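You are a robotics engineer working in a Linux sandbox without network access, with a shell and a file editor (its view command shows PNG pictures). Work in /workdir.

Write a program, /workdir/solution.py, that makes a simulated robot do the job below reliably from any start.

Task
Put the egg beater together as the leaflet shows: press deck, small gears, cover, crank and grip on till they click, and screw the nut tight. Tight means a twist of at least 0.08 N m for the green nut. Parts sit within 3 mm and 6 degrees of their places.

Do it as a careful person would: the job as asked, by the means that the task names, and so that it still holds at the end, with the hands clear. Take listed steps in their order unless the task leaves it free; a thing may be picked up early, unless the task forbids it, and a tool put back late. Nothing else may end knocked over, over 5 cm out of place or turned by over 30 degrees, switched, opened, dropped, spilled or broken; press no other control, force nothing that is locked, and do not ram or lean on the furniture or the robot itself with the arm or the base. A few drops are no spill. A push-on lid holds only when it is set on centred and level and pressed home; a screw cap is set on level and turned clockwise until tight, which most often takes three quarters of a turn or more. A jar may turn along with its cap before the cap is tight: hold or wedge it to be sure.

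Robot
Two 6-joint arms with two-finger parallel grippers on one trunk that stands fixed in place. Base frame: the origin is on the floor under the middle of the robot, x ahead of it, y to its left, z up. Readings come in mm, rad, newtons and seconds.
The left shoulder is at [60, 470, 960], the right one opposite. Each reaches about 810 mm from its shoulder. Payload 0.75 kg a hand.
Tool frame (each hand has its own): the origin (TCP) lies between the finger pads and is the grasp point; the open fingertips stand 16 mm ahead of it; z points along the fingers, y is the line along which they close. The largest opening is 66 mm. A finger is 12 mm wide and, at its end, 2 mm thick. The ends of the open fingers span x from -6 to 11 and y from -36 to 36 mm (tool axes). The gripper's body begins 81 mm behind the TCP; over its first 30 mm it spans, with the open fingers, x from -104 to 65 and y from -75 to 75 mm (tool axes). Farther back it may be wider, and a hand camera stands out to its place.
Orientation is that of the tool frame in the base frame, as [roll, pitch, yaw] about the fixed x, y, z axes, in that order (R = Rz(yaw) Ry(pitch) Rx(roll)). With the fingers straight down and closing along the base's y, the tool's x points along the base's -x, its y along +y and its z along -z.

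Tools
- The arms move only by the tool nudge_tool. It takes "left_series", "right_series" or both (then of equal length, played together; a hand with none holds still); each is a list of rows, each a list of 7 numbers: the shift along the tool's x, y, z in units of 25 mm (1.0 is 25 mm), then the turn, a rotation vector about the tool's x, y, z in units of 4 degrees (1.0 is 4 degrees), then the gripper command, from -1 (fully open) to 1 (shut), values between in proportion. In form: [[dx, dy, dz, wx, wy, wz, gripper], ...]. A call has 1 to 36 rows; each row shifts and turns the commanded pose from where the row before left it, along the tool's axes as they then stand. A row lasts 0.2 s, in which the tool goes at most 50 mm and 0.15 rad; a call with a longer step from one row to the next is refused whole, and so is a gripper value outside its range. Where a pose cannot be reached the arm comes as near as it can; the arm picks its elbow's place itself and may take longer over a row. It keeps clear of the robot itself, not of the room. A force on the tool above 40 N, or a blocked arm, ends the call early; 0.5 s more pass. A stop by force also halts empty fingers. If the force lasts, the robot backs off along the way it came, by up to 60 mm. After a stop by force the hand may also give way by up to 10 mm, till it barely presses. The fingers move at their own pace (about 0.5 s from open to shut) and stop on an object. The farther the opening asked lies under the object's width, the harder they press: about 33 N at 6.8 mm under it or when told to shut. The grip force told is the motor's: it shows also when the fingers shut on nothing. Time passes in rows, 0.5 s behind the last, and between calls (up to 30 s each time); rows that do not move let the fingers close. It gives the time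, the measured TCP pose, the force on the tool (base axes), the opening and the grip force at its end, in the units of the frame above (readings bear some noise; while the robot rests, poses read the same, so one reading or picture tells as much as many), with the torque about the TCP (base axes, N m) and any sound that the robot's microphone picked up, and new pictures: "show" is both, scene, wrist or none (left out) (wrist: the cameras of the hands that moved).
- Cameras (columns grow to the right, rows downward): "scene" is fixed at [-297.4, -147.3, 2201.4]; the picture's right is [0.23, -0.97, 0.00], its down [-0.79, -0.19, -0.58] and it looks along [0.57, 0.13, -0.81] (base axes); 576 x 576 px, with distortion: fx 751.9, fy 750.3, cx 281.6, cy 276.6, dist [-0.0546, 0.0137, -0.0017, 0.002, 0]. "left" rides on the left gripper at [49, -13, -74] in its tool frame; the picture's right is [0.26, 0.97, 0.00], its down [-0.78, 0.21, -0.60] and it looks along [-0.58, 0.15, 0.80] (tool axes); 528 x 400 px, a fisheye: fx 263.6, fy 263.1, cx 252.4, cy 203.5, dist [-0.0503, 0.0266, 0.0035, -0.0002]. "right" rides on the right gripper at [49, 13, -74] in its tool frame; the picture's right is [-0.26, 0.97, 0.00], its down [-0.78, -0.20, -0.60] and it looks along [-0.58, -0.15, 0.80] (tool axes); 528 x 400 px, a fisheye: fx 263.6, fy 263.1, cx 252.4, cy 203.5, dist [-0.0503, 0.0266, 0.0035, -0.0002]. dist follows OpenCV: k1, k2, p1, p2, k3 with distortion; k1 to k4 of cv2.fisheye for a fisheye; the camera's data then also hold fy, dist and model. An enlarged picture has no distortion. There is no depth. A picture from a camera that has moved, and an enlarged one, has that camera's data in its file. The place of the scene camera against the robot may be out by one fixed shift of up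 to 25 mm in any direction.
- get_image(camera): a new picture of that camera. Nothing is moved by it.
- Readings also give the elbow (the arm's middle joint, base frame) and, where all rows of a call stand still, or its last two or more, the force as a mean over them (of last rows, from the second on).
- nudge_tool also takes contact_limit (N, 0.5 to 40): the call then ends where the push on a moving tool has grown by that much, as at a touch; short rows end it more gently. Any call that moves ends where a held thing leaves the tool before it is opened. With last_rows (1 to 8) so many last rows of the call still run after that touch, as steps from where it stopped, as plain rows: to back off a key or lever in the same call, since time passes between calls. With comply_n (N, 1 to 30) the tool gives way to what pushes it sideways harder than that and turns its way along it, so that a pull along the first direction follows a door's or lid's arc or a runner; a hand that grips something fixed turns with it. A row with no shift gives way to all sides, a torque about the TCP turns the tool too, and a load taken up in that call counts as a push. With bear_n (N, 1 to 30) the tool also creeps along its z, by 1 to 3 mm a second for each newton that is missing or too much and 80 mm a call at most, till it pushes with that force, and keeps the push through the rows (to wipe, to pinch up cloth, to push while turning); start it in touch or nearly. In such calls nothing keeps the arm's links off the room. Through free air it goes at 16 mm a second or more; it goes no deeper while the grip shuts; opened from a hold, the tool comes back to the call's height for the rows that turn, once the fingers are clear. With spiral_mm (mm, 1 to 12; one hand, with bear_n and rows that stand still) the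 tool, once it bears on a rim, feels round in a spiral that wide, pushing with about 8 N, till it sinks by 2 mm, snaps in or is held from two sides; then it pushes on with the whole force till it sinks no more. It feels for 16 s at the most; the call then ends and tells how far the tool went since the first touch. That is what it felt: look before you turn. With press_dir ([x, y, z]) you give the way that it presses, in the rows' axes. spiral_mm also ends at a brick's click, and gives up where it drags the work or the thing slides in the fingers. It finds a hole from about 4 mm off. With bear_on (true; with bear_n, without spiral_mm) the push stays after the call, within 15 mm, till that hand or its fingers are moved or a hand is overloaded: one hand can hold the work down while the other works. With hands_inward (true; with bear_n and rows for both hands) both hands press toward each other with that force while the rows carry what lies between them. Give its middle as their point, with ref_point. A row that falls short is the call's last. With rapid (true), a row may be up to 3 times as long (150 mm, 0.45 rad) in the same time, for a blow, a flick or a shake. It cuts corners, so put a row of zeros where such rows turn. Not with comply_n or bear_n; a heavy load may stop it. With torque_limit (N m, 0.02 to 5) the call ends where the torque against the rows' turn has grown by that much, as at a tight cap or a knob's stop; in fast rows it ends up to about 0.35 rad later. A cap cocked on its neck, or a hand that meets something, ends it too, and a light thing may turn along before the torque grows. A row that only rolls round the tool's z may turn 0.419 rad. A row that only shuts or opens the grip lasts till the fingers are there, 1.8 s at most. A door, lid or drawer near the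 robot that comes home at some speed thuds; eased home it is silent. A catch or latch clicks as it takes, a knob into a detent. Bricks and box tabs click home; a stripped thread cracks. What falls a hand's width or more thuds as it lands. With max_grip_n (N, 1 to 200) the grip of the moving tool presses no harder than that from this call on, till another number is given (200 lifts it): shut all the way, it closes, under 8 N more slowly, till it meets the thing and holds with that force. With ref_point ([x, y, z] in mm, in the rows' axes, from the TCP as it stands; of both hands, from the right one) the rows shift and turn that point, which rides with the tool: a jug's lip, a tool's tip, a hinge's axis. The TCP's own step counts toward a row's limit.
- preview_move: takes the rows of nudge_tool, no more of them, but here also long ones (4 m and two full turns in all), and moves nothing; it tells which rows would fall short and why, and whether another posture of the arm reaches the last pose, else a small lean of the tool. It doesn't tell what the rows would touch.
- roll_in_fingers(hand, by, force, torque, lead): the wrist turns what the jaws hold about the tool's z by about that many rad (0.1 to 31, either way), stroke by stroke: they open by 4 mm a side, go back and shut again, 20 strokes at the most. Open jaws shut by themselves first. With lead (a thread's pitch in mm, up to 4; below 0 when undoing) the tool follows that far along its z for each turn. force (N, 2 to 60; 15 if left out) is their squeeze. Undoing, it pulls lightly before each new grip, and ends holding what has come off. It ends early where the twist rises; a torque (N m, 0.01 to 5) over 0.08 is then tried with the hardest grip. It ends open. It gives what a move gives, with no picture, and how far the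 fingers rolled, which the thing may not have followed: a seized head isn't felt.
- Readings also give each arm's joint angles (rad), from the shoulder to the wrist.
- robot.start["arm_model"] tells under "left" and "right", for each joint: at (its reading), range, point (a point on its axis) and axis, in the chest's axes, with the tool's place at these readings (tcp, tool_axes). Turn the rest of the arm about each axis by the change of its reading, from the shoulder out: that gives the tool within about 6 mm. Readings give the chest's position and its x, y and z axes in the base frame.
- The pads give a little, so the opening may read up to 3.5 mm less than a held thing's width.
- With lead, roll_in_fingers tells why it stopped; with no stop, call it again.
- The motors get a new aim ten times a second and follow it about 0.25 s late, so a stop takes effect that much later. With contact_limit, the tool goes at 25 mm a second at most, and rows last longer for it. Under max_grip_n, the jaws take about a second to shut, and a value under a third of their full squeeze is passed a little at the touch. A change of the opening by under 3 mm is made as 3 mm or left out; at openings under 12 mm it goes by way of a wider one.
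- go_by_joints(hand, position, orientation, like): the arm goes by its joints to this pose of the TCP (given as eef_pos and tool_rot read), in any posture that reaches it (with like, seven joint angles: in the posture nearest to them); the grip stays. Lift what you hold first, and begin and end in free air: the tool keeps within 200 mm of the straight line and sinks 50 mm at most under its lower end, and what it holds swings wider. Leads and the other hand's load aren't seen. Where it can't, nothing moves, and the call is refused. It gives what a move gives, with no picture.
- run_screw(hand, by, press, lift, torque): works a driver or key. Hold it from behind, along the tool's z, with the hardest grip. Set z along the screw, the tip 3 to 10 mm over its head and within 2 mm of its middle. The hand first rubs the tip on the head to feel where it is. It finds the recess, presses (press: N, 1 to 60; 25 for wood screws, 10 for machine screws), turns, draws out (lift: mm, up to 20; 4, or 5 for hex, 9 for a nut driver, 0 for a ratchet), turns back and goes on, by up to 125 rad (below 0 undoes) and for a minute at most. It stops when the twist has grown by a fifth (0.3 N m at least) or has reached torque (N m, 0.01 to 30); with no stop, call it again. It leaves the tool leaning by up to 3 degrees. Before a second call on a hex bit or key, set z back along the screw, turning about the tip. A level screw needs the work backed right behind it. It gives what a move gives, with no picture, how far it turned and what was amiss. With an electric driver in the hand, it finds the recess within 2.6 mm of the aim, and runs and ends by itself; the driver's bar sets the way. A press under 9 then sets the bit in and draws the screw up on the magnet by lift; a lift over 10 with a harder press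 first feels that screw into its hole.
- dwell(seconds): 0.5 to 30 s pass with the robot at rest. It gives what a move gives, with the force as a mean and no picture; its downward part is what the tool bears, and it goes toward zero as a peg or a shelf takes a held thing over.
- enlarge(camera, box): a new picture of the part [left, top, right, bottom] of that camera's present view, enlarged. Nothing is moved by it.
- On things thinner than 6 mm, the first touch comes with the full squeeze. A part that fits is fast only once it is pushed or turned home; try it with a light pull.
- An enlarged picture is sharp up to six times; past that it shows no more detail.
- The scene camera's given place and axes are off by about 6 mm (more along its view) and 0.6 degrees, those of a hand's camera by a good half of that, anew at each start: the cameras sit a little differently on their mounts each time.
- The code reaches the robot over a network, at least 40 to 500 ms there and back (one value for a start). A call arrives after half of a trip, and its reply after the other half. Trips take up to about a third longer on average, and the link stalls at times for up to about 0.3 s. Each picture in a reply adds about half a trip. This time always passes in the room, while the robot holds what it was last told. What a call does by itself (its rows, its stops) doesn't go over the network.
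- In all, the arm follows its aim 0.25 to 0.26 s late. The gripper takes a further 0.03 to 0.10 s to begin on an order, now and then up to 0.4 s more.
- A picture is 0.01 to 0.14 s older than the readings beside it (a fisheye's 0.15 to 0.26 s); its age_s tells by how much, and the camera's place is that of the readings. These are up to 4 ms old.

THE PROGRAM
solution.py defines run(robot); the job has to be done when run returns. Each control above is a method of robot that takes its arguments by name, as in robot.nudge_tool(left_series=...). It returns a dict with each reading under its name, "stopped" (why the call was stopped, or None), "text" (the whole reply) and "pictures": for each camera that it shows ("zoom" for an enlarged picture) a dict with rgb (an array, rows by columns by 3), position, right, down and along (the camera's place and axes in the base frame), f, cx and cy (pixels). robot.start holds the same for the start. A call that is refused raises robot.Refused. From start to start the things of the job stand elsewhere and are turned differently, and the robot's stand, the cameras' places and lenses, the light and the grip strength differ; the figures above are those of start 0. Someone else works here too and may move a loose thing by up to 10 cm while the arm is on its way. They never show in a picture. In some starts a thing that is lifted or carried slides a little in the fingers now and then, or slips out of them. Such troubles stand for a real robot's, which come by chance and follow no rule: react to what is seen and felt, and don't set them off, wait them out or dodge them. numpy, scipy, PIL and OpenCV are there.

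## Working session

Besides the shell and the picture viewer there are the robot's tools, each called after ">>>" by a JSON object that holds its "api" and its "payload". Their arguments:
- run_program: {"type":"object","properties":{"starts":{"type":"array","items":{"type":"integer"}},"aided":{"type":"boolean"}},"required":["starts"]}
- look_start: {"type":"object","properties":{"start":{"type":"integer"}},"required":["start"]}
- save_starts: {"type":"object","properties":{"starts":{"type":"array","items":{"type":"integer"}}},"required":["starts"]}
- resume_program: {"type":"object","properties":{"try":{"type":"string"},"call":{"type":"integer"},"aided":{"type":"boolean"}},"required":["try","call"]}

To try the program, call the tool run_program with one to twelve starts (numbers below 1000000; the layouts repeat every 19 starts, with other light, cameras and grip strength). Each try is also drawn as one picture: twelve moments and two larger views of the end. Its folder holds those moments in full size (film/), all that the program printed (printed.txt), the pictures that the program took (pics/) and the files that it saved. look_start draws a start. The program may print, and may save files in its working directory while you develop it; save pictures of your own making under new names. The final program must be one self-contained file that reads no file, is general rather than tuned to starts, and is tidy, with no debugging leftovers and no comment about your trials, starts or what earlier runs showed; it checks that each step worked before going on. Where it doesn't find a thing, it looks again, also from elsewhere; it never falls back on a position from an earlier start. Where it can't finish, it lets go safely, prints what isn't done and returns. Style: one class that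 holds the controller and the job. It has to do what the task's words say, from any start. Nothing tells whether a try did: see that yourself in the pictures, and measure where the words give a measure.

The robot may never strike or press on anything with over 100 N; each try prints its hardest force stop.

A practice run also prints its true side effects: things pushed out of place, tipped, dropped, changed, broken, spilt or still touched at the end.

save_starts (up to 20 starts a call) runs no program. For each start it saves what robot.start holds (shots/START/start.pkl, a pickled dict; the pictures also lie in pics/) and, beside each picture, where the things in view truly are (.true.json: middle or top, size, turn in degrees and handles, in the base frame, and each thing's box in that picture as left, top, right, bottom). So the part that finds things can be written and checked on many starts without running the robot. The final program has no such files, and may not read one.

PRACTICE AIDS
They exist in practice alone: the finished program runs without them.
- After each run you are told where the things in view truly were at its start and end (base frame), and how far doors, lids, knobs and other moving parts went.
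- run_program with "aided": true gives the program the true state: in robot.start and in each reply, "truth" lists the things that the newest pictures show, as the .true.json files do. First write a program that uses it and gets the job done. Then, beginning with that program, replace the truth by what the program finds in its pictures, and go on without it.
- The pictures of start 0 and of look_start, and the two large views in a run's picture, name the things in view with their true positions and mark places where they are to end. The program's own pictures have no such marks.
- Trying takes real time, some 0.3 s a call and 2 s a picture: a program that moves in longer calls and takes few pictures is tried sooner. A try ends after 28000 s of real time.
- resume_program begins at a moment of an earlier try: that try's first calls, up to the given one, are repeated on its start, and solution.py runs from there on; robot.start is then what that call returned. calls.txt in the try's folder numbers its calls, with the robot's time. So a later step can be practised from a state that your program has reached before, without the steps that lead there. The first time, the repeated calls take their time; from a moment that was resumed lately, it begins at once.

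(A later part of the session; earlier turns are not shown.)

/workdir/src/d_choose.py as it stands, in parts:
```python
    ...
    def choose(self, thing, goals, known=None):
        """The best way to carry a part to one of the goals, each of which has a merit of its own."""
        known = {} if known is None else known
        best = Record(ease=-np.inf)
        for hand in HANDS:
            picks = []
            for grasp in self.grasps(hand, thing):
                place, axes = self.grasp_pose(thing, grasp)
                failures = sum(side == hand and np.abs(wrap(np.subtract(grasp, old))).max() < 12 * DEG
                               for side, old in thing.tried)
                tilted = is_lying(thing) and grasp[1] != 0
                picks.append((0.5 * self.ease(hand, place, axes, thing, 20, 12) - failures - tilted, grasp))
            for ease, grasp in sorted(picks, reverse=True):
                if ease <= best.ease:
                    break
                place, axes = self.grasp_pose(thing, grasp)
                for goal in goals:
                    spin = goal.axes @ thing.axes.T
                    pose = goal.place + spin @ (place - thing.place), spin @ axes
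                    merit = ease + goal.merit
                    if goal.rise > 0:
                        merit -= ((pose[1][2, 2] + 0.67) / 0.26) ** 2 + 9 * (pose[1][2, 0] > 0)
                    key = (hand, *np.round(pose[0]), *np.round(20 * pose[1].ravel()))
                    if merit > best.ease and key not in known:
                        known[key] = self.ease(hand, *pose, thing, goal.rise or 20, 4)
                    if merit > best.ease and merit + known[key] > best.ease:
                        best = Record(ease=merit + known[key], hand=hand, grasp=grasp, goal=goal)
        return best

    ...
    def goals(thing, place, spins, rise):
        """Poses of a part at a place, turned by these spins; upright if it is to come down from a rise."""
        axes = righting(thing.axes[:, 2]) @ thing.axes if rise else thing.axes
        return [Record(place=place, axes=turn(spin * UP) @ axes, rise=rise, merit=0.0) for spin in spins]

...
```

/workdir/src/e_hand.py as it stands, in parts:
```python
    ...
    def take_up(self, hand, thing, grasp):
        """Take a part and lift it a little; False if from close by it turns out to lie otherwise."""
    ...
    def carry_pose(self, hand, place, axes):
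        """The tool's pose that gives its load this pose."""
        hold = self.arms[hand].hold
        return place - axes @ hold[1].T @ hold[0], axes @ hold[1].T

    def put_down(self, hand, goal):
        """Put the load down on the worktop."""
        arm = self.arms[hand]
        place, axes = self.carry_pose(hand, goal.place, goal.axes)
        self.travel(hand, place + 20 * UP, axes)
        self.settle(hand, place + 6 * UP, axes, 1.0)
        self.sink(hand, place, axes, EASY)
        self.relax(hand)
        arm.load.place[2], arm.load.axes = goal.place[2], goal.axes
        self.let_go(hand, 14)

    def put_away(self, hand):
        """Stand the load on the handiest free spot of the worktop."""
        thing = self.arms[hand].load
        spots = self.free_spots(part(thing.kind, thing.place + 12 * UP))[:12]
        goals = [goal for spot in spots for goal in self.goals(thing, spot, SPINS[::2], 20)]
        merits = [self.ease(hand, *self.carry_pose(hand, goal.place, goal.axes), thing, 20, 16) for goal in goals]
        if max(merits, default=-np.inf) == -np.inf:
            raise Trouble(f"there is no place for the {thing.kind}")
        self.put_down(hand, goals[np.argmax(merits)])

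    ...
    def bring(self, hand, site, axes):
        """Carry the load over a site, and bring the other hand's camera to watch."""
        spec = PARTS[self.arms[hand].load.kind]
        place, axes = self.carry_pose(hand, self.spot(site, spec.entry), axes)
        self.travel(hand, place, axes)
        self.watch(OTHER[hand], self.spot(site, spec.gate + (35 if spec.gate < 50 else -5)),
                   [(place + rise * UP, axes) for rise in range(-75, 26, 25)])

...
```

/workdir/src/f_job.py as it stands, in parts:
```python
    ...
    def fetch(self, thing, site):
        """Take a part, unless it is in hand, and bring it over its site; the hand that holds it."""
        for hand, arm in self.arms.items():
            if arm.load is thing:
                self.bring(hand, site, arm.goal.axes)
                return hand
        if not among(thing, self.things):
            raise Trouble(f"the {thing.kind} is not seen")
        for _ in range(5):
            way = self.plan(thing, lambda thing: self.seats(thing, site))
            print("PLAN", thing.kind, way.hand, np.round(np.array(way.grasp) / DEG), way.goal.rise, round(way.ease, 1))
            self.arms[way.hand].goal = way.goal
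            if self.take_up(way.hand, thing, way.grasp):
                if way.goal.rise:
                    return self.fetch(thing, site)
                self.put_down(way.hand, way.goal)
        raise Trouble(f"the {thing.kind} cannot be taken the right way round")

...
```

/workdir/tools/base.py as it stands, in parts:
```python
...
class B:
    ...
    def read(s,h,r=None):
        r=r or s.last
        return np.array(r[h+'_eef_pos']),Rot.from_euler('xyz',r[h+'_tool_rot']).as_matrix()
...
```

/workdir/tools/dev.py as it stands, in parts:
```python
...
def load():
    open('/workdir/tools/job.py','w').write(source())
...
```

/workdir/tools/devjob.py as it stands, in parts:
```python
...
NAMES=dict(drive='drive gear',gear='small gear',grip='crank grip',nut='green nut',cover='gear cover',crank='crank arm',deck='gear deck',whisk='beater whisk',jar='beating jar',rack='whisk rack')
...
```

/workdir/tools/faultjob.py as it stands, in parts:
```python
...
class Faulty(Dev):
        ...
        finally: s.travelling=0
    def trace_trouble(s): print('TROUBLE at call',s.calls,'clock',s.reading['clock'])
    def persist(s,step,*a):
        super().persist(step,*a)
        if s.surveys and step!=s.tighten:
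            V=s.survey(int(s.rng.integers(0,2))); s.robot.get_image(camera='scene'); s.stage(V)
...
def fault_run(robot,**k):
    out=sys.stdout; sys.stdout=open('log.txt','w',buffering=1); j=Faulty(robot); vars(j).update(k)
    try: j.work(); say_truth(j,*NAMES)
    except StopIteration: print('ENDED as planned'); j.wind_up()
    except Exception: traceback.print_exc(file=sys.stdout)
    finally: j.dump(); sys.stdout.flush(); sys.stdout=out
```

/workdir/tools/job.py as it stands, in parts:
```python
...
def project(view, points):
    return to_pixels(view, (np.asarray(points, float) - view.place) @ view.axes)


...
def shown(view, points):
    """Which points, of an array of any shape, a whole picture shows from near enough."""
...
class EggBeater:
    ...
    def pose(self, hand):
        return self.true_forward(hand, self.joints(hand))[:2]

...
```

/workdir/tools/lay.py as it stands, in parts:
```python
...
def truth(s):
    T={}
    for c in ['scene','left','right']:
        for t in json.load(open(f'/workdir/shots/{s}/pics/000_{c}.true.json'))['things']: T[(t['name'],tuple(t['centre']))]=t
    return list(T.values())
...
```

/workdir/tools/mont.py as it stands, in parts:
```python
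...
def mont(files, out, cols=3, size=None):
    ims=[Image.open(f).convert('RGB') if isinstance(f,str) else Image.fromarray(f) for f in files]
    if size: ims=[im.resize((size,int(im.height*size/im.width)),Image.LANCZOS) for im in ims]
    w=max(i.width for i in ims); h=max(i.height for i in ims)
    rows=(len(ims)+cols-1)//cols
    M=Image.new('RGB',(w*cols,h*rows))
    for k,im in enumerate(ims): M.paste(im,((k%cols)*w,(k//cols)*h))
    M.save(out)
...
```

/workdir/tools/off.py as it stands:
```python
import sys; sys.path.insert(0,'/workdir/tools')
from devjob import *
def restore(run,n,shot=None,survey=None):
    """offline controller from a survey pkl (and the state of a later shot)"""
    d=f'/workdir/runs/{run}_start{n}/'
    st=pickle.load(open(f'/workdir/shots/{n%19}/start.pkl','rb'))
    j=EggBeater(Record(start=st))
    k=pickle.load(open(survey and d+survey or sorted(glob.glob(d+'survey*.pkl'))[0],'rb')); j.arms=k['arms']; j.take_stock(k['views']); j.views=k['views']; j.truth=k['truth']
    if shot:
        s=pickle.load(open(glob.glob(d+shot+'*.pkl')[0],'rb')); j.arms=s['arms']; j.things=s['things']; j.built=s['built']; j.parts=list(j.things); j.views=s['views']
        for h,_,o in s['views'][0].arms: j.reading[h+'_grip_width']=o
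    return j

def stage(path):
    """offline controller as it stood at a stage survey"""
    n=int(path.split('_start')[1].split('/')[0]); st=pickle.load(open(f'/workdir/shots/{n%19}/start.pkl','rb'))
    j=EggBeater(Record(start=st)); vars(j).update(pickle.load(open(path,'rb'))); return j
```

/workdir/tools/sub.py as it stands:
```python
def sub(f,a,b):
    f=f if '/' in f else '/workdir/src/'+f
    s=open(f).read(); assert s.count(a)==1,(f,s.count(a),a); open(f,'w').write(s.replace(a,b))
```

```bash
cd /workdir; export OMP_NUM_THREADS=1; python3 - <<'E'
import sys,re; sys.path.insert(0,'tools')
from sub import sub
sub('d_choose.py','best = Record(ease=merit + known[key], hand=hand, grasp=grasp, goal=goal)','best = Record(ease=merit + known[key], hand=hand, grasp=grasp, goal=goal, tool=pose[1])')
sub('f_job.py','''            self.arms[way.hand].goal = way.goal
            if self.take_up(way.hand, thing, way.grasp):
                if way.goal.rise:
                    return self.fetch(thing, site)
                self.put_down(way.hand, way.goal)
''','''            self.arms[way.hand].way = way
            if self.take_up(way.hand, thing, way.grasp):
                if way.goal.rise:
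                    return self.fetch(thing, site)
                self.put_down(way.hand, way.goal.place, way.tool @ self.arms[way.hand].hold[1])
''')
sub('f_job.py','self.bring(hand, site, arm.goal.axes)','self.bring(hand, site, arm.way.tool @ arm.hold[1])')
sub('e_hand.py','''    def put_down(self, hand, goal):
        """Put the load down on the worktop."""
        arm = self.arms[hand]
        place, axes = self.carry_pose(hand, goal.place, goal.axes)
''','''    def put_down(self, hand, *pose):
        """Put the load down on the worktop, in this pose."""
        arm = self.arms[hand]
        place, axes = self.carry_pose(hand, *pose)
''')
sub('e_hand.py','arm.load.place[2], arm.load.axes = goal.place[2], goal.axes','arm.load.place[2], arm.load.axes = pose[0][2], pose[1]')
sub('e_hand.py','''        self.put_down(hand, goals[np.argmax(merits)])''','''        goal = goals[np.argmax(merits)]
        self.put_down(hand, goal.place, goal.axes)''')
E
python3 tools/dev.py; (python3 tools/dry.py '[0,2,4,6,8,10]' '[1]' fallen > /tmp/j1.txt & python3 tools/dry.py '[1,3,5,7,9,11]' '[1]' fallen > /tmp/j2.txt; wait); cat /tmp/j1.txt /tmp/j2.txt
```

```text
0 1 10s (412,-41@-153) whiskR-2 whiskL-0
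2 1 10s (377,33@145) whiskL-0 whiskL-0
4 1 9s (393,164@-170) whiskL-1 whiskL-0
6 1 17s (474,70@177) whiskL*-1 whiskL-0 whiskR-0
8 1 297s (388,-23@-166) whiskL-0 
     the whisk cannot be reached; looking again 
     the whisk cannot be reached; looking again 
     the whisk cannot be reached; looking again 
     the whisk cannot be reached; looking again 
     FAILED again RuntimeError('too many')
10 1 27s (556,171@61) whiskL-0 whiskL*-3 whiskL-3
1 1 23s (476,293@19) whiskL*-1 whiskL-1 whiskL-0
3 1 17s (297,113@-152) whiskL-0 whiskR-1
5 1 22s (275,44@-86) whiskL-0 whiskR-2
7 1 17s (289,91@171) whiskL-1 whiskL-0
9 1 30s (276,-43@-146) whiskR-0 whiskR-1
11 1 301s (424,37@-160) whiskL-0 
     the whisk cannot be reached; looking again 
     the whisk cannot be reached; looking again 
     the whisk cannot be reached; looking again 
     the whisk cannot be reached; looking again 
     FAILED again RuntimeError('too many')
```

```bash
cd /workdir; cat > solution.py <<'E'
import sys; sys.path.insert(0,'/workdir/tools')
from faultjob import fault_run
def run(robot): fault_run(robot,drops=['whisk','deck'],stop_after='deck',rows_range=(2,13))
E
python3 - <<'E'
s=open('/workdir/tools/faultjob.py').read()
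s=s.replace("def trace_trouble(s): print('TROUBLE at call',s.calls,'clock',s.reading['clock'])","""def trace_trouble(s):
        print('TROUBLE at call',s.calls,'clock',s.reading['clock']); s.same=getattr(s,'same',0)+1
        if s.same>3: raise RuntimeError('too many')
    def trace_done(s,t): super().trace_done(t); s.same=0""")
open('/workdir/tools/faultjob.py','w').write(s)
E
```

```text
(no output)
```

>>> {"api": "run_program", "payload": {"starts": [0,3,6,7,10,12,15,17], "aided": true}}

```text
start 0: the program ran to its end; ended at 661 s after 365 calls; force stops 0; side effects: none; picture: runs/029_start0/film.png
truly, at the start (base frame, mm): beating jar middle [547.0, 24.0, 946.0], turned 88.0 degrees; beater whisk middle [410.0, 231.0, 968.0], turned -108.0 degrees; beater whisk middle [387.0, 159.0, 968.0], turned -108.0 degrees; drive gear middle [561.0, -337.0, 923.0], turned -117.0 degrees; gear deck middle [546.0, 201.0, 936.0], turned -73.0 degrees; small gear middle [403.0, -264.0, 909.0], turned 11.0 degrees; small gear middle [468.0, -128.0, 909.0], turned -37.0 degrees; gear cover middle [568.0, -190.0, 916.0], turned -111.0 degrees; crank arm middle [406.0, 19.0, 913.0], turned -123.0 degrees; crank grip middle [499.0, -287.0, 910.0], turned -55.0 degrees; green nut middle [393.0, -164.0, 908.0], turned -50.0 degrees; whisk rack middle [398.0, 195.0, 914.0], turned -108.0 degrees; oven mode dial middle [319.0, -30.0, 796.0], turned to 0.0 degrees (shut 0.0, open 270.0); leaflet middle [592.0, 474.0, 1033.0], turned -22.0 degrees; oven temperature dial middle [319.0, -370.0, 796.0], turned to 0.0 degrees (shut 0.0, open 260.0)
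truly, at the end (base frame, mm): beating jar middle [547.0, 24.0, 946.0], turned 88.0 degrees; beater whisk middle [546.0, -6.0, 963.0], turned -98.0 degrees; beater whisk middle [498.0, 135.0, 922.0], turned -57.0 degrees; drive gear middle [561.0, -337.0, 923.0], turned -117.0 degrees; gear deck middle [546.0, 201.0, 936.0], turned -73.0 degrees; small gear middle [403.0, -264.0, 909.0], turned 11.0 degrees; small gear middle [468.0, -128.0, 909.0], turned -37.0 degrees; gear cover middle [568.0, -190.0, 916.0], turned -111.0 degrees; crank arm middle [406.0, 19.0, 913.0], turned -123.0 degrees; crank grip middle [499.0, -287.0, 910.0], turned -55.0 degrees; green nut middle [393.0, -164.0, 908.0], turned -50.0 degrees; whisk rack middle [398.0, 197.0, 914.0], turned -108.0 degrees; oven temperature dial middle [319.0, -370.0, 796.0], turned to 0.0 degrees (shut 0.0, open 260.0); leaflet middle [592.0, 474.0, 1033.0], turned -22.0 degrees
truly, parts that move: oven mode dial turns from 0 (shut) to 270 (open) degrees: 0 at the start, 0 to 0 on the way, 0 at the end; oven temperature dial turns from 0 (shut) to 260 (open) degrees: 0 at the start, 0 to 0 on the way, 0 at the end; back left burner knob turns from 0 (shut) to 180 (open) degrees: 0 at the start, 0 to 0 on the way, 0 at the end

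start 3: the program ran to its end; ended at 492 s after 334 calls; force stops 0; side effects: none; picture: runs/029_start3/film.png
truly, at the start (base frame, mm): beating jar middle [447.0, 36.0, 946.0], turned 94.0 degrees; beater whisk middle [301.0, 263.0, 968.0], turned -81.0 degrees; beater whisk middle [313.0, 188.0, 968.0], turned -81.0 degrees; drive gear middle [338.0, -313.0, 923.0], turned 174.0 degrees; gear deck middle [433.0, 198.0, 936.0], turned -89.0 degrees; small gear middle [475.0, -356.0, 909.0], turned 21.0 degrees; small gear middle [318.0, -218.0, 909.0], turned 79.0 degrees; gear cover middle [433.0, -180.0, 916.0], turned -28.0 degrees; crank arm middle [299.0, 1.0, 913.0], turned -180.0 degrees; crank grip middle [309.0, -71.0, 910.0], turned -156.0 degrees; green nut middle [398.0, -286.0, 908.0], turned -70.0 degrees; whisk rack middle [307.0, 226.0, 914.0], turned -81.0 degrees; oven mode dial middle [219.0, -30.0, 796.0], turned to 0.0 degrees (shut 0.0, open 270.0); oven temperature dial middle [219.0, -370.0, 796.0], turned to 0.0 degrees (shut 0.0, open 260.0); leaflet middle [492.0, 479.0, 1033.0], turned -23.0 degrees
truly, at the end (base frame, mm): beating jar middle [447.0, 36.0, 946.0], turned 94.0 degrees; beater whisk middle [449.0, 6.0, 963.0], turned -115.0 degrees; beater whisk middle [446.0, 66.0, 963.0], turned -82.0 degrees; drive gear middle [338.0, -313.0, 923.0], turned 174.0 degrees; gear deck middle [447.0, 36.0, 1020.0], turned -89.0 degrees; small gear middle [475.0, -356.0, 909.0], turned 21.0 degrees; small gear middle [318.0, -218.0, 909.0], turned 79.0 degrees; gear cover middle [433.0, -180.0, 916.0], turned -28.0 degrees; crank arm middle [299.0, 1.0, 913.0], turned -180.0 degrees; crank grip middle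 [309.0, -71.0, 910.0], turned -156.0 degrees; green nut middle [398.0, -286.0, 908.0], turned -70.0 degrees; whisk rack middle [308.0, 226.0, 914.0], turned -82.0 degrees; leaflet middle [492.0, 479.0, 1033.0], turned -23.0 degrees; oven temperature dial middle [219.0, -370.0, 796.0], turned to 0.0 degrees (shut 0.0, open 260.0)
truly, parts that move: oven mode dial turns from 0 (shut) to 270 (open) degrees: 0 at the start, 0 to 0 on the way, 0 at the end; oven temperature dial turns from 0 (shut) to 260 (open) degrees: 0 at the start, 0 to 0 on the way, 0 at the end; back left burner knob turns from 0 (shut) to 180 (open) degrees: 0 at the start, 0 to 0 on the way, 0 at the end; front left burner knob turns from 0 (shut) to 180 (open) degrees: 0 at the start, 0 to 0 on the way, 0 at the end

start 6: the program ran to its end; ended at 623 s after 425 calls; force stops 0; side effects: none; picture: runs/029_start6/film.png
truly, at the start (base frame, mm): beating jar middle [433.0, -22.0, 946.0], turned -80.0 degrees; beater whisk middle [293.0, 206.0, 968.0], turned -101.0 degrees; beater whisk middle [279.0, 131.0, 968.0], turned -101.0 degrees; drive gear middle [312.0, -49.0, 923.0], turned 161.0 degrees; gear deck middle [418.0, 185.0, 936.0], turned 93.0 degrees; small gear middle [485.0, -215.0, 909.0], turned 35.0 degrees; small gear middle [398.0, -418.0, 909.0], turned -161.0 degrees; gear cover middle [375.0, -197.0, 916.0], turned 68.0 degrees; crank arm middle [280.0, 57.0, 913.0], turned 2.0 degrees; crank grip middle [274.0, -181.0, 910.0], turned -177.0 degrees; green nut middle [359.0, -313.0, 908.0], turned 57.0 degrees; leaflet middle [490.0, 476.0, 1033.0], turned -23.0 degrees; oven mode dial middle [219.0, -30.0, 796.0], turned to 0.0 degrees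 (shut 0.0, open 270.0); whisk rack middle [286.0, 169.0, 914.0], turned -101.0 degrees; oven temperature dial middle [219.0, -370.0, 796.0], turned to 0.0 degrees (shut 0.0, open 260.0); front middle burner cap middle [675.0, -150.0, 924.0], turned -90.0 degrees
truly, at the end (base frame, mm): beating jar middle [433.0, -22.0, 946.0], turned -80.0 degrees; beater whisk middle [428.0, 8.0, 963.0], turned -97.0 degrees; beater whisk middle [438.0, -51.0, 963.0], turned -91.0 degrees; drive gear middle [312.0, -49.0, 923.0], turned 161.0 degrees; gear deck middle [460.0, 190.0, 928.0], turned -119.0 degrees; small gear middle [485.0, -215.0, 909.0], turned 35.0 degrees; small gear middle [398.0, -418.0, 909.0], turned -161.0 degrees; gear cover middle [375.0, -197.0, 916.0], turned 68.0 degrees; crank arm middle [280.0, 57.0, 913.0], turned 2.0 degrees; crank grip middle [274.0, -181.0, 910.0], turned -177.0 degrees; green nut middle [359.0, -313.0, 908.0], turned 57.0 degrees; whisk rack middle [286.0, 169.0, 914.0], turned -102.0 degrees; leaflet middle [490.0, 476.0, 1033.0], turned -23.0 degrees; oven temperature dial middle [219.0, -370.0, 796.0], turned to 0.0 degrees (shut 0.0, open 260.0)
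truly, parts that move: oven mode dial turns from 0 (shut) to 270 (open) degrees: 0 at the start, 0 to 0 on the way, 0 at the end; oven temperature dial turns from 0 (shut) to 260 (open) degrees: 0 at the start, 0 to 0 on the way, 0 at the end; back left burner knob turns from 0 (shut) to 180 (open) degrees: 0 at the start, 0 to 0 on the way, 0 at the end; front left burner knob turns from 0 (shut) to 180 (open) degrees: 0 at the start, 0 to 0 on the way, 0 at the end

start 7: the program ran to its end; ended at 533 s after 362 calls; force stops 0; side effects: none; picture: runs/029_start7/film.png
truly, at the start (base frame, mm): beating jar middle [441.0, 91.0, 946.0], turned -173.0 degrees; beater whisk middle [313.0, 311.0, 968.0], turned -90.0 degrees; beater whisk middle [314.0, 235.0, 968.0], turned -90.0 degrees; drive gear middle [341.0, -50.0, 923.0], turned 3.0 degrees; gear deck middle [436.0, 247.0, 936.0], turned -91.0 degrees; small gear middle [399.0, -267.0, 909.0], turned 136.0 degrees; small gear middle [459.0, -249.0, 909.0], turned 158.0 degrees; gear cover middle [455.0, -103.0, 916.0], turned -49.0 degrees; crank arm middle [305.0, 153.0, 913.0], turned 80.0 degrees; crank grip middle [336.0, -326.0, 910.0], turned -56.0 degrees; green nut middle [312.0, -162.0, 908.0], turned 136.0 degrees; whisk rack middle [313.0, 273.0, 914.0], turned -90.0 degrees; oven mode dial middle [219.0, 20.0, 796.0], turned to 0.0 degrees (shut 0.0, open 270.0); leaflet middle [480.0, 525.0, 1033.0], turned -23.0 degrees; oven temperature dial middle [219.0, -320.0, 796.0], turned to 0.0 degrees (shut 0.0, open 260.0); front left burner cap middle [675.0, 190.0, 924.0], turned -90.0 degrees
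truly, at the end (base frame, mm): beating jar middle [441.0, 91.0, 946.0], turned -173.0 degrees; beater whisk middle [411.0, 88.0, 963.0], turned -165.0 degrees; beater whisk middle [471.0, 94.0, 963.0], turned -81.0 degrees; drive gear middle [341.0, -50.0, 923.0], turned 3.0 degrees; gear deck middle [441.0, 91.0, 1020.0], turned -173.0 degrees; small gear middle [399.0, -267.0, 909.0], turned 136.0 degrees; small gear middle [459.0, -249.0, 909.0], turned 158.0 degrees; gear cover middle [455.0, -103.0, 916.0], turned -49.0 degrees; crank arm middle [295.0, 151.0, 913.0], turned 69.0 degrees; crank grip middle [336.0, -326.0, 910.0], turned -56.0 degrees; green nut middle [312.0, -162.0, 908.0], turned 136.0 degrees; whisk rack middle [313.0, 273.0, 914.0], turned -90.0 degrees; leaflet middle [480.0, 525.0, 1033.0], turned -23.0 degrees; oven temperature dial middle [219.0, -320.0, 796.0], turned to 0.0 degrees (shut 0.0, open 260.0); back left burner knob middle [598.0, -542.0, 917.0], turned to 0.0 degrees (shut 0.0, open 180.0)
truly, parts that move: oven mode dial turns from 0 (shut) to 270 (open) degrees: 0 at the start, 0 to 0 on the way, 0 at the end; oven temperature dial turns from 0 (shut) to 260 (open) degrees: 0 at the start, 0 to 0 on the way, 0 at the end; back left burner knob turns from 0 (shut) to 180 (open) degrees: 0 at the start, 0 to 0 on the way, 0 at the end; front left burner knob turns from 0 (shut) to 180 (open) degrees: 0 at the start, 0 to 0 on the way, 0 at the end

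start 10: the program ran to its end; ended at 552 s after 361 calls; force stops 0; side effects: none; picture: runs/029_start10/film.png
truly, at the start (base frame, mm): beating jar middle [468.0, 71.0, 946.0], turned -80.0 degrees; beater whisk middle [339.0, 292.0, 968.0], turned -79.0 degrees; beater whisk middle [353.0, 218.0, 968.0], turned -79.0 degrees; drive gear middle [438.0, -52.0, 923.0], turned 36.0 degrees; gear deck middle [490.0, 241.0, 936.0], turned -80.0 degrees; small gear middle [513.0, -82.0, 909.0], turned -128.0 degrees; small gear middle [356.0, 20.0, 909.0], turned -135.0 degrees; gear cover middle [492.0, -177.0, 916.0], turned 162.0 degrees; crank arm middle [340.0, 116.0, 913.0], turned 40.0 degrees; crank grip middle [374.0, -184.0, 910.0], turned -167.0 degrees; green nut middle [377.0, -307.0, 908.0], turned -141.0 degrees; whisk rack middle [346.0, 255.0, 914.0], turned -79.0 degrees; oven mode dial middle [269.0, 20.0, 796.0], turned to 0.0 degrees (shut 0.0, open 270.0); oven temperature dial middle [269.0, -320.0, 796.0], turned to 0.0 degrees (shut 0.0, open 260.0); leaflet middle [542.0, 524.0, 1033.0], turned -22.0 degrees
truly, at the end (base frame, mm): beating jar middle [468.0, 71.0, 946.0], turned -80.0 degrees; beater whisk middle [441.0, 64.0, 951.0], turned 159.0 degrees; beater whisk middle [474.0, 41.0, 963.0], turned -79.0 degrees; drive gear middle [438.0, -52.0, 923.0], turned 36.0 degrees; gear deck middle [490.0, 241.0, 936.0], turned -80.0 degrees; small gear middle [513.0, -82.0, 909.0], turned -128.0 degrees; small gear middle [356.0, 20.0, 909.0], turned -135.0 degrees; gear cover middle [492.0, -177.0, 916.0], turned 162.0 degrees; crank arm middle [340.0, 116.0, 913.0], turned 40.0 degrees; crank grip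 middle [374.0, -184.0, 910.0], turned -167.0 degrees; green nut middle [377.0, -307.0, 908.0], turned -141.0 degrees; whisk rack middle [346.0, 255.0, 914.0], turned -79.0 degrees; oven temperature dial middle [269.0, -320.0, 796.0], turned to 0.0 degrees (shut 0.0, open 260.0); leaflet middle [542.0, 524.0, 1033.0], turned -22.0 degrees
truly, parts that move: oven mode dial turns from 0 (shut) to 270 (open) degrees: 0 at the start, 0 to 0 on the way, 0 at the end; oven temperature dial turns from 0 (shut) to 260 (open) degrees: 0 at the start, 0 to 0 on the way, 0 at the end; back left burner knob turns from 0 (shut) to 180 (open) degrees: 0 at the start, 0 to 0 on the way, 0 at the end; front left burner knob turns from 0 (shut) to 180 (open) degrees: 0 at the start, 0 to 0 on the way, 0 at the end

start 12: the program ran to its end; ended at 613 s after 357 calls; force stops 0; side effects: none; picture: runs/029_start12/film.png
truly, at the start (base frame, mm): beating jar middle [386.0, -6.0, 946.0], turned -116.0 degrees; beater whisk middle [275.0, 255.0, 968.0], turned -87.0 degrees; beater whisk middle [279.0, 179.0, 968.0], turned -87.0 degrees; drive gear middle [273.0, -316.0, 923.0], turned 58.0 degrees; gear deck middle [424.0, 194.0, 936.0], turned 6.0 degrees; small gear middle [310.0, -198.0, 909.0], turned 113.0 degrees; small gear middle [390.0, -277.0, 909.0], turned 13.0 degrees; gear cover middle [461.0, -180.0, 916.0], turned 84.0 degrees; crank arm middle [239.0, -60.0, 913.0], turned 111.0 degrees; crank grip middle [510.0, -353.0, 910.0], turned -20.0 degrees; green nut middle [397.0, -337.0, 908.0], turned 3.0 degrees; whisk rack middle [277.0, 217.0, 914.0], turned -87.0 degrees; oven mode dial middle [219.0, -30.0, 796.0], turned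 to 0.0 degrees (shut 0.0, open 270.0); oven temperature dial middle [219.0, -370.0, 796.0], turned to 0.0 degrees (shut 0.0, open 260.0)
truly, at the end (base frame, mm): beating jar middle [386.0, -6.0, 946.0], turned -116.0 degrees; beater whisk middle [343.0, 199.0, 922.0], turned -116.0 degrees; beater whisk middle [374.0, -33.0, 963.0], turned -87.0 degrees; drive gear middle [273.0, -316.0, 923.0], turned 58.0 degrees; gear deck middle [425.0, 194.0, 936.0], turned 6.0 degrees; small gear middle [310.0, -198.0, 909.0], turned 113.0 degrees; small gear middle [390.0, -277.0, 909.0], turned 13.0 degrees; gear cover middle [461.0, -180.0, 916.0], turned 84.0 degrees; crank arm middle [239.0, -60.0, 913.0], turned 111.0 degrees; crank grip middle [510.0, -353.0, 910.0], turned -20.0 degrees; green nut middle [397.0, -337.0, 908.0], turned 3.0 degrees; whisk rack middle [277.0, 217.0, 914.0], turned -88.0 degrees; leaflet middle [492.0, 474.0, 1033.0], turned -22.0 degrees; oven temperature dial middle [219.0, -370.0, 796.0], turned to 0.0 degrees (shut 0.0, open 260.0)
truly, parts that move: oven mode dial turns from 0 (shut) to 270 (open) degrees: 0 at the start, 0 to 0 on the way, 0 at the end; oven temperature dial turns from 0 (shut) to 260 (open) degrees: 0 at the start, 0 to 0 on the way, 0 at the end; back left burner knob turns from 0 (shut) to 180 (open) degrees: 0 at the start, 0 to 0 on the way, 0 at the end; front left burner knob turns from 0 (shut) to 180 (open) degrees: 0 at the start, 0 to 0 on the way, 0 at the end

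start 15: the program ran to its end; ended at 446 s after 256 calls; force stops 0; side effects: none; picture: runs/029_start15/film.png
truly, at the start (base frame, mm): beating jar middle [520.0, 54.0, 946.0], turned 97.0 degrees; beater whisk middle [363.0, 307.0, 968.0], turned -105.0 degrees; beater whisk middle [343.0, 233.0, 968.0], turned -105.0 degrees; drive gear middle [407.0, 51.0, 923.0], turned 25.0 degrees; gear deck middle [500.0, 241.0, 936.0], turned -92.0 degrees; small gear middle [445.0, -262.0, 909.0], turned -165.0 degrees; small gear middle [489.0, -204.0, 909.0], turned -53.0 degrees; gear cover middle [382.0, -113.0, 916.0], turned 178.0 degrees; crank arm middle [389.0, 140.0, 913.0], turned -108.0 degrees; crank grip middle [565.0, -270.0, 910.0], turned -11.0 degrees; green nut middle [393.0, -265.0, 908.0], turned -40.0 degrees; whisk rack middle [353.0, 270.0, 914.0], turned -105.0 degrees; oven mode dial middle [269.0, 20.0, 796.0], turned to 0.0 degrees (shut 0.0, open 270.0); oven temperature dial middle [269.0, -320.0, 796.0], turned to 0.0 degrees (shut 0.0, open 260.0)
truly, at the end (base frame, mm): beating jar middle [520.0, 54.0, 946.0], turned 97.0 degrees; beater whisk middle [478.0, 162.0, 954.0], turned -111.0 degrees; beater whisk middle [343.0, 234.0, 968.0], turned -105.0 degrees; drive gear middle [407.0, 51.0, 923.0], turned 25.0 degrees; gear deck middle [500.0, 241.0, 936.0], turned -92.0 degrees; small gear middle [445.0, -262.0, 909.0], turned -165.0 degrees; small gear middle [489.0, -204.0, 909.0], turned -53.0 degrees; gear cover middle [382.0, -113.0, 916.0], turned 178.0 degrees; crank arm middle [389.0, 140.0, 913.0], turned -108.0 degrees; crank grip middle [565.0, -270.0, 910.0], turned -11.0 degrees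; green nut middle [393.0, -265.0, 908.0], turned -40.0 degrees; whisk rack middle [353.0, 270.0, 914.0], turned -105.0 degrees; oven temperature dial middle [269.0, -320.0, 796.0], turned to 0.0 degrees (shut 0.0, open 260.0); leaflet middle [542.0, 524.0, 1033.0], turned -22.0 degrees
truly, parts that move: oven mode dial turns from 0 (shut) to 270 (open) degrees: 0 at the start, 0 to 0 on the way, 0 at the end; oven temperature dial turns from 0 (shut) to 260 (open) degrees: 0 at the start, 0 to 0 on the way, 0 at the end; back left burner knob turns from 0 (shut) to 180 (open) degrees: 0 at the start, 0 to 0 on the way, 0 at the end; front left burner knob turns from 0 (shut) to 180 (open) degrees: 0 at the start, 0 to 0 on the way, 0 at the end

start 17: the program ran to its end; ended at 678 s after 452 calls; force stops 0; side effects: none; picture: runs/029_start17/film.png
truly, at the start (base frame, mm): beating jar middle [516.0, 39.0, 946.0], turned -88.0 degrees; beater whisk middle [383.0, 310.0, 968.0], turned -78.0 degrees; beater whisk middle [399.0, 236.0, 968.0], turned -78.0 degrees; drive gear middle [483.0, -318.0, 923.0], turned 175.0 degrees; gear deck middle [520.0, 233.0, 936.0], turned -96.0 degrees; small gear middle [396.0, -188.0, 909.0], turned 171.0 degrees; small gear middle [361.0, 67.0, 909.0], turned -7.0 degrees; gear cover middle [507.0, -113.0, 916.0], turned -74.0 degrees; crank arm middle [397.0, 151.0, 913.0], turned 74.0 degrees; crank grip middle [577.0, -326.0, 910.0], turned -134.0 degrees; green nut middle [514.0, -248.0, 908.0], turned -41.0 degrees; whisk rack middle [391.0, 273.0, 914.0], turned -78.0 degrees; oven mode dial middle [319.0, 20.0, 796.0], turned to 0.0 degrees (shut 0.0, open 270.0); oven temperature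 dial middle [319.0, -320.0, 796.0], turned to 0.0 degrees (shut 0.0, open 260.0)
truly, at the end (base frame, mm): beating jar middle [516.0, 39.0, 946.0], turned -88.0 degrees; beater whisk middle [516.0, 69.0, 963.0], turned 49.0 degrees; beater whisk middle [517.0, 9.0, 963.0], turned -108.0 degrees; drive gear middle [483.0, -318.0, 923.0], turned 175.0 degrees; gear deck middle [535.0, 152.0, 970.0], turned -105.0 degrees; small gear middle [396.0, -188.0, 909.0], turned 171.0 degrees; small gear middle [361.0, 67.0, 909.0], turned -7.0 degrees; gear cover middle [507.0, -113.0, 916.0], turned -74.0 degrees; crank arm middle [397.0, 151.0, 913.0], turned 74.0 degrees; crank grip middle [577.0, -326.0, 910.0], turned -134.0 degrees; green nut middle [514.0, -248.0, 908.0], turned -41.0 degrees; whisk rack middle [391.0, 274.0, 914.0], turned -79.0 degrees; oven temperature dial middle [319.0, -320.0, 796.0], turned to 0.0 degrees (shut 0.0, open 260.0); leaflet middle [592.0, 524.0, 1033.0], turned -22.0 degrees
truly, parts that move: oven mode dial turns from 0 (shut) to 270 (open) degrees: 0 at the start, 0 to 0 on the way, 0 at the end; oven temperature dial turns from 0 (shut) to 260 (open) degrees: 0 at the start, 0 to 0 on the way, 0 at the end; back left burner knob turns from 0 (shut) to 180 (open) degrees: 0 at the start, 0 to 0 on the way, 0 at the end; front left burner knob turns from 0 (shut) to 180 (open) degrees: 0 at the start, 0 to 0 on the way, 0 at the end
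```

```bash
cd /workdir; for n in 0 3 6 7 10 12 15 17; do echo "== $n"; grep 'LETGO\|LANDED\|again\|PLAN\|DONE\|STOPPED\|Error\|ENDED' runs/029_start$n/log.txt | cut -c1-150 | sed "s/'//g;s/\.0//g;s/; looking again//" | uniq | tr '\n' ';'; echo; done; cat > /tmp/c.py <<'E'
import sys; sys.path.insert(0,'/workdir/tools')
from off import *
ims=[]
for n,k in [(0,'whisk'),(6,'deck'),(10,'whisk'),(12,'whisk'),(15,'whisk'),(17,'deck')]:
    j=stage(sorted(glob.glob(f'/workdir/runs/029_start{n}/stage*'))[-1]); T=[t for t in j.truth[NAMES[k]] if t['tilt']>8][0]; c=np.array(T['centre'])
    V=sorted([v for v in j.views if shown(v,c[None])[0]],key=lambda v:np.linalg.norm(v.place-c))[:2]
    for v in V:
        p=project(v,c).astype(int); im=cv2.copyMakeBorder(v.rgb,100,100,100,100,0)[p[1]:p[1]+200,p[0]:p[0]+200]; ims.append(cv2.resize(im[::-1,::-1],(320,320),interpolation=cv2.INTER_CUBIC))
mont(ims,'/workdir/v/a.jpg',4)
E
python3 /tmp/c.py
```

```text
== 0
PLAN whisk left [ 60. -30.   0.] 93 -0.7;LETGO whisk row 7 of 16 at 474 96 1023;   LANDED whisk {centre: [410, 233, 968], yaw: -108, tilt: 0, foot_top_z: [914, 1022]};   LANDED whisk {centre: [498, 135, 922], yaw: -57, tilt: 88, foot_top_z: [888, 956]};the whisk has slipped from the left hand;PLAN whisk left [ 60. -50.   0.] 93 -0.8;DONE whisk clock 302 calls 173;the whisk cannot be reached;    if s.same>3: raise RuntimeError(too many);RuntimeError: too many;
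== 3
PLAN whisk left [ 50. -40.   0.] 93 -0;LETGO whisk row 2 of 16 at 309 263 1020;   LANDED whisk {centre: [302, 264, 968], yaw: -85, tilt: 0, foot_top_z: [914, 1022]};   LANDED whisk {centre: [313, 189, 968], yaw: -82, tilt: 0, foot_top_z: [914, 1022]};the whisk has slipped from the left hand;PLAN whisk left [ 50. -20.   0.] 93 -0.2;DONE whisk clock 259 calls 169;PLAN whisk left [ 45. -50.   0.] 93 -0.1;DONE whisk clock 306 calls 208;PLAN deck left [ 45. -50.   0.] 40 -0.2;LETGO deck row 6 of 13 at 449 170 1049;   LANDED deck {centre: [432, 198, 936], yaw: -90, tilt: 0, foot_top_z: [900, 971]};the deck has slipped from the left hand;PLAN deck left [ 45. -30.   0.] 40 -0.4;DONE deck clock 481.4 calls 331;ENDED as planned;
== 6
PLAN whisk right [45. 70.  0.] 93 -0;LETGO whisk row 2 of 14 at 279 128 1022;   LANDED whisk {centre: [293, 206, 968], yaw: -100, tilt: 0, foot_top_z: [914, 1022]};   LANDED whisk {centre: [279, 131, 968], yaw: -98, tilt: 0, foot_top_z: [914, 1022]};the whisk has slipped from the right hand;PLAN whisk left [ 50. -60.   0.] 93 -0.2;DONE whisk clock 267.4 calls 174;PLAN whisk left [ 45. -50.   0.] 93 -0.1;DONE whisk clock 319.6 calls 216;PLAN deck left [ 45. -50.   0.] 40 -0.2;LETGO deck row 11 of 14 at 432 -11 1048;   LANDED deck {centre: [460, 190, 928], yaw: -119, tilt: 138, foot_top_z: [839, 1016]};the deck has slipped from the left hand;the deck is not seen;    if s.same>3: raise RuntimeError(too many);RuntimeError: too many;
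== 7
PLAN whisk left [ 50. -30.   0.] 93 -0;LETGO whisk row 8 of 13 at 449 139 1016;   LANDED whisk {centre: [322, 114, 919], yaw: -11, tilt: 95, foot_top_z: [882, 956]};   LANDED whisk {centre: [314, 235, 968], yaw: -90, tilt: 0, foot_top_z: [914, 1022]};the whisk has slipped from the left hand;PLAN whisk left [ 50. -50.   0.] 93 -0;DONE whisk clock 271.5 calls 181;PLAN whisk right [ 35.   0. 180.] 93 -4;DONE whisk clock 341.8 calls 228;PLAN deck left [40. 20.  0.] 40 -0.9;LETGO deck row 2 of 24 at 439 244 1006;   LANDED deck {centre: [434, 247, 936], yaw: -87, tilt: 0, foot_top_z: [900, 971]};the deck has slipped from the left hand;PLAN deck left [35.  0.  0.] 40 -1.2;DONE deck clock 523.1 calls 359;ENDED as planned;
== 10
PLAN whisk left [ 50. -30.   0.] 93 -0;LETGO whisk row 12 of 15 at 463 55 1028;   LANDED whisk {centre: [449, 49, 952], yaw: -88, tilt: 38, foot_top_z: [893, 1012]};   LANDED whisk {centre: [353, 218, 968], yaw: -79, tilt: 0, foot_top_z: [914, 1022]};the whisk has slipped from the left hand;PLAN whisk left [ 50. -50.   0.] 93 -0.1;DONE whisk clock 266.2 calls 169;the whisk is not seen;    if s.same>3: raise RuntimeError(too many);RuntimeError: too many;
== 12
PLAN whisk left [ 50. -40.   0.] 93 -0;LETGO whisk row 6 of 16 at 317 182 1049;   LANDED whisk {centre: [343, 200, 922], yaw: -116, tilt: 89, foot_top_z: [898, 946]};   LANDED whisk {centre: [279, 180, 968], yaw: -87, tilt: 0, foot_top_z: [914, 1022]};the whisk has slipped from the left hand;PLAN whisk left [ 50. -60.   0.] 93 -0;DONE whisk clock 273.9 calls 165;the whisk cannot be reached;    if s.same>3: raise RuntimeError(too many);RuntimeError: too many;
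== 15
PLAN whisk left [ 55. -30.   0.] 93 -0.2;LETGO whisk row 9 of 15 at 510 90 1022;   LANDED whisk {centre: [478, 162, 954], yaw: -111, tilt: 0, foot_top_z: [900, 1008]};   LANDED whisk {centre: [343, 234, 968], yaw: -105, tilt: 0, foot_top_z: [914, 1022]};the whisk has slipped from the left hand;the whisk is not seen;    if s.same>3: raise RuntimeError(too many);RuntimeError: too many;
== 17
PLAN whisk left [ 55. -20.   0.] 93 -0.2;LETGO whisk row 8 of 17 at 466 185 1058;   LANDED whisk {centre: [481, 327, 919], yaw: 98, tilt: 95, foot_top_z: [893, 946]};   LANDED whisk {centre: [399, 236, 968], yaw: -99, tilt: 0, foot_top_z: [914, 1022]};the whisk has slipped from the left hand;PLAN whisk left [ 50. -40.   0.] 93 -0.3;DONE whisk clock 270.8 calls 175;PLAN whisk left [  0.   0. 180.] 0 -1;PLAN whisk left [ 45.   0. 180.] 93 -0.9;DONE whisk clock 379.1 calls 246;PLAN deck left [ 45. -40.   0.] 40 -0.2;LETGO deck row 10 of 14 at 524 73 1046;   LANDED deck {centre: [535, 152, 970], yaw: -105, tilt: 57, foot_top_z: [892, 1048]};the deck has slipped from the left hand;the deck is not seen;    if s.same>3: raise RuntimeError(too many);RuntimeError: too many;Traceback (most recent call last):
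  File "/tmp/c.py", line 5, in <module>
    j=stage(sorted(glob.glob(f'/workdir/runs/029_start{n}/stage*'))[-1]); T=[t for t in j.truth[NAMES[k]] if t['tilt']>8][0]; c=np.array(T['centre'])
                                                                            ~~~~~~~~~~~~~~~~~~~~~~~~~~~~~~~~~~~~~~~~~~~~~^^^
IndexError: list index out of range
```

View /workdir/v/a.jpg

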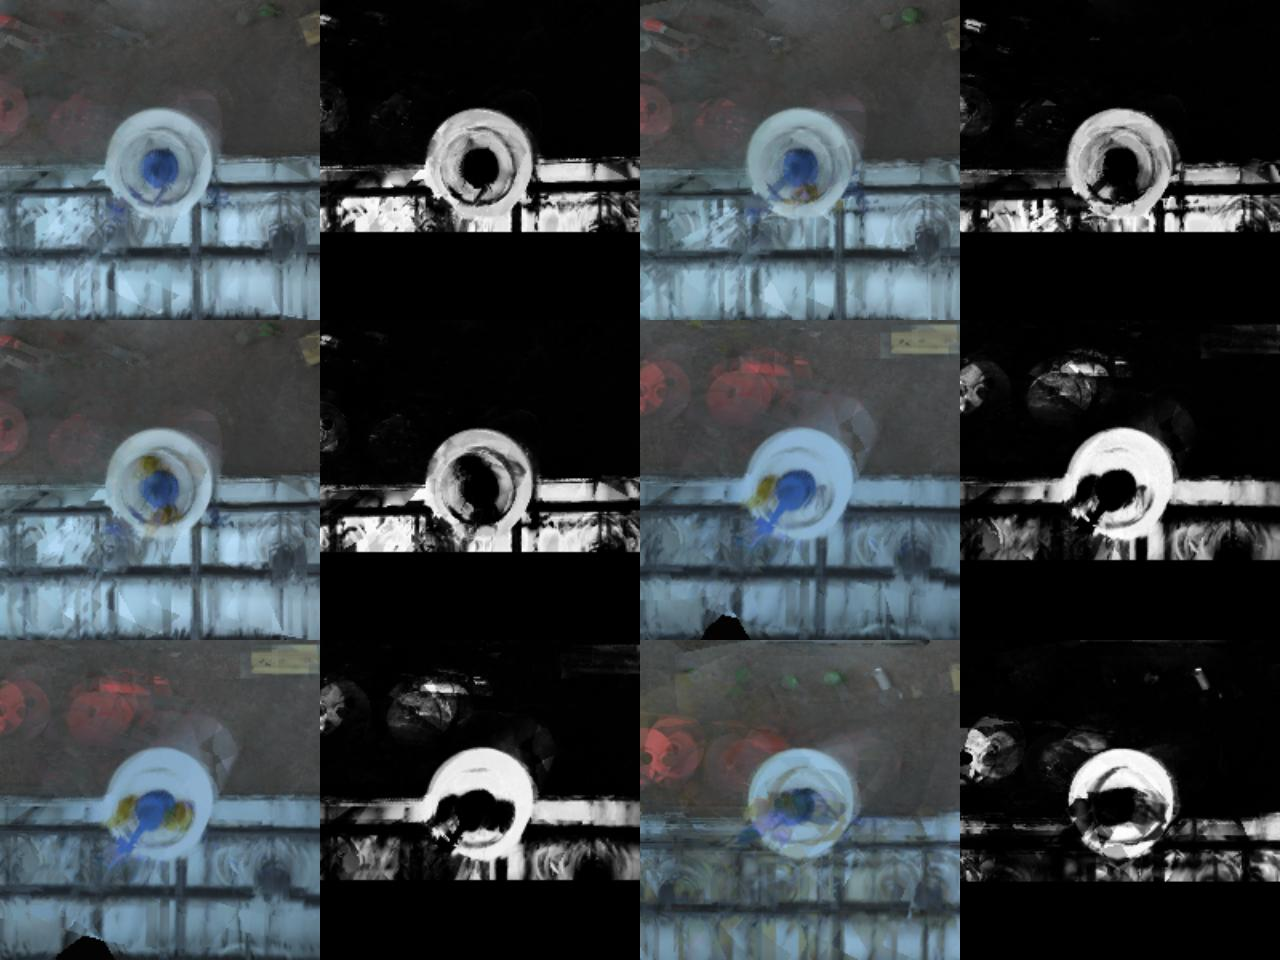

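```bash
cd /workdir; sed -i "s/if t\['tilt'\]>8\]/if t['tilt']>8 or t['centre'][2]==954]/" /tmp/c.py; python3 /tmp/c.py
```

```text
(no output)
```

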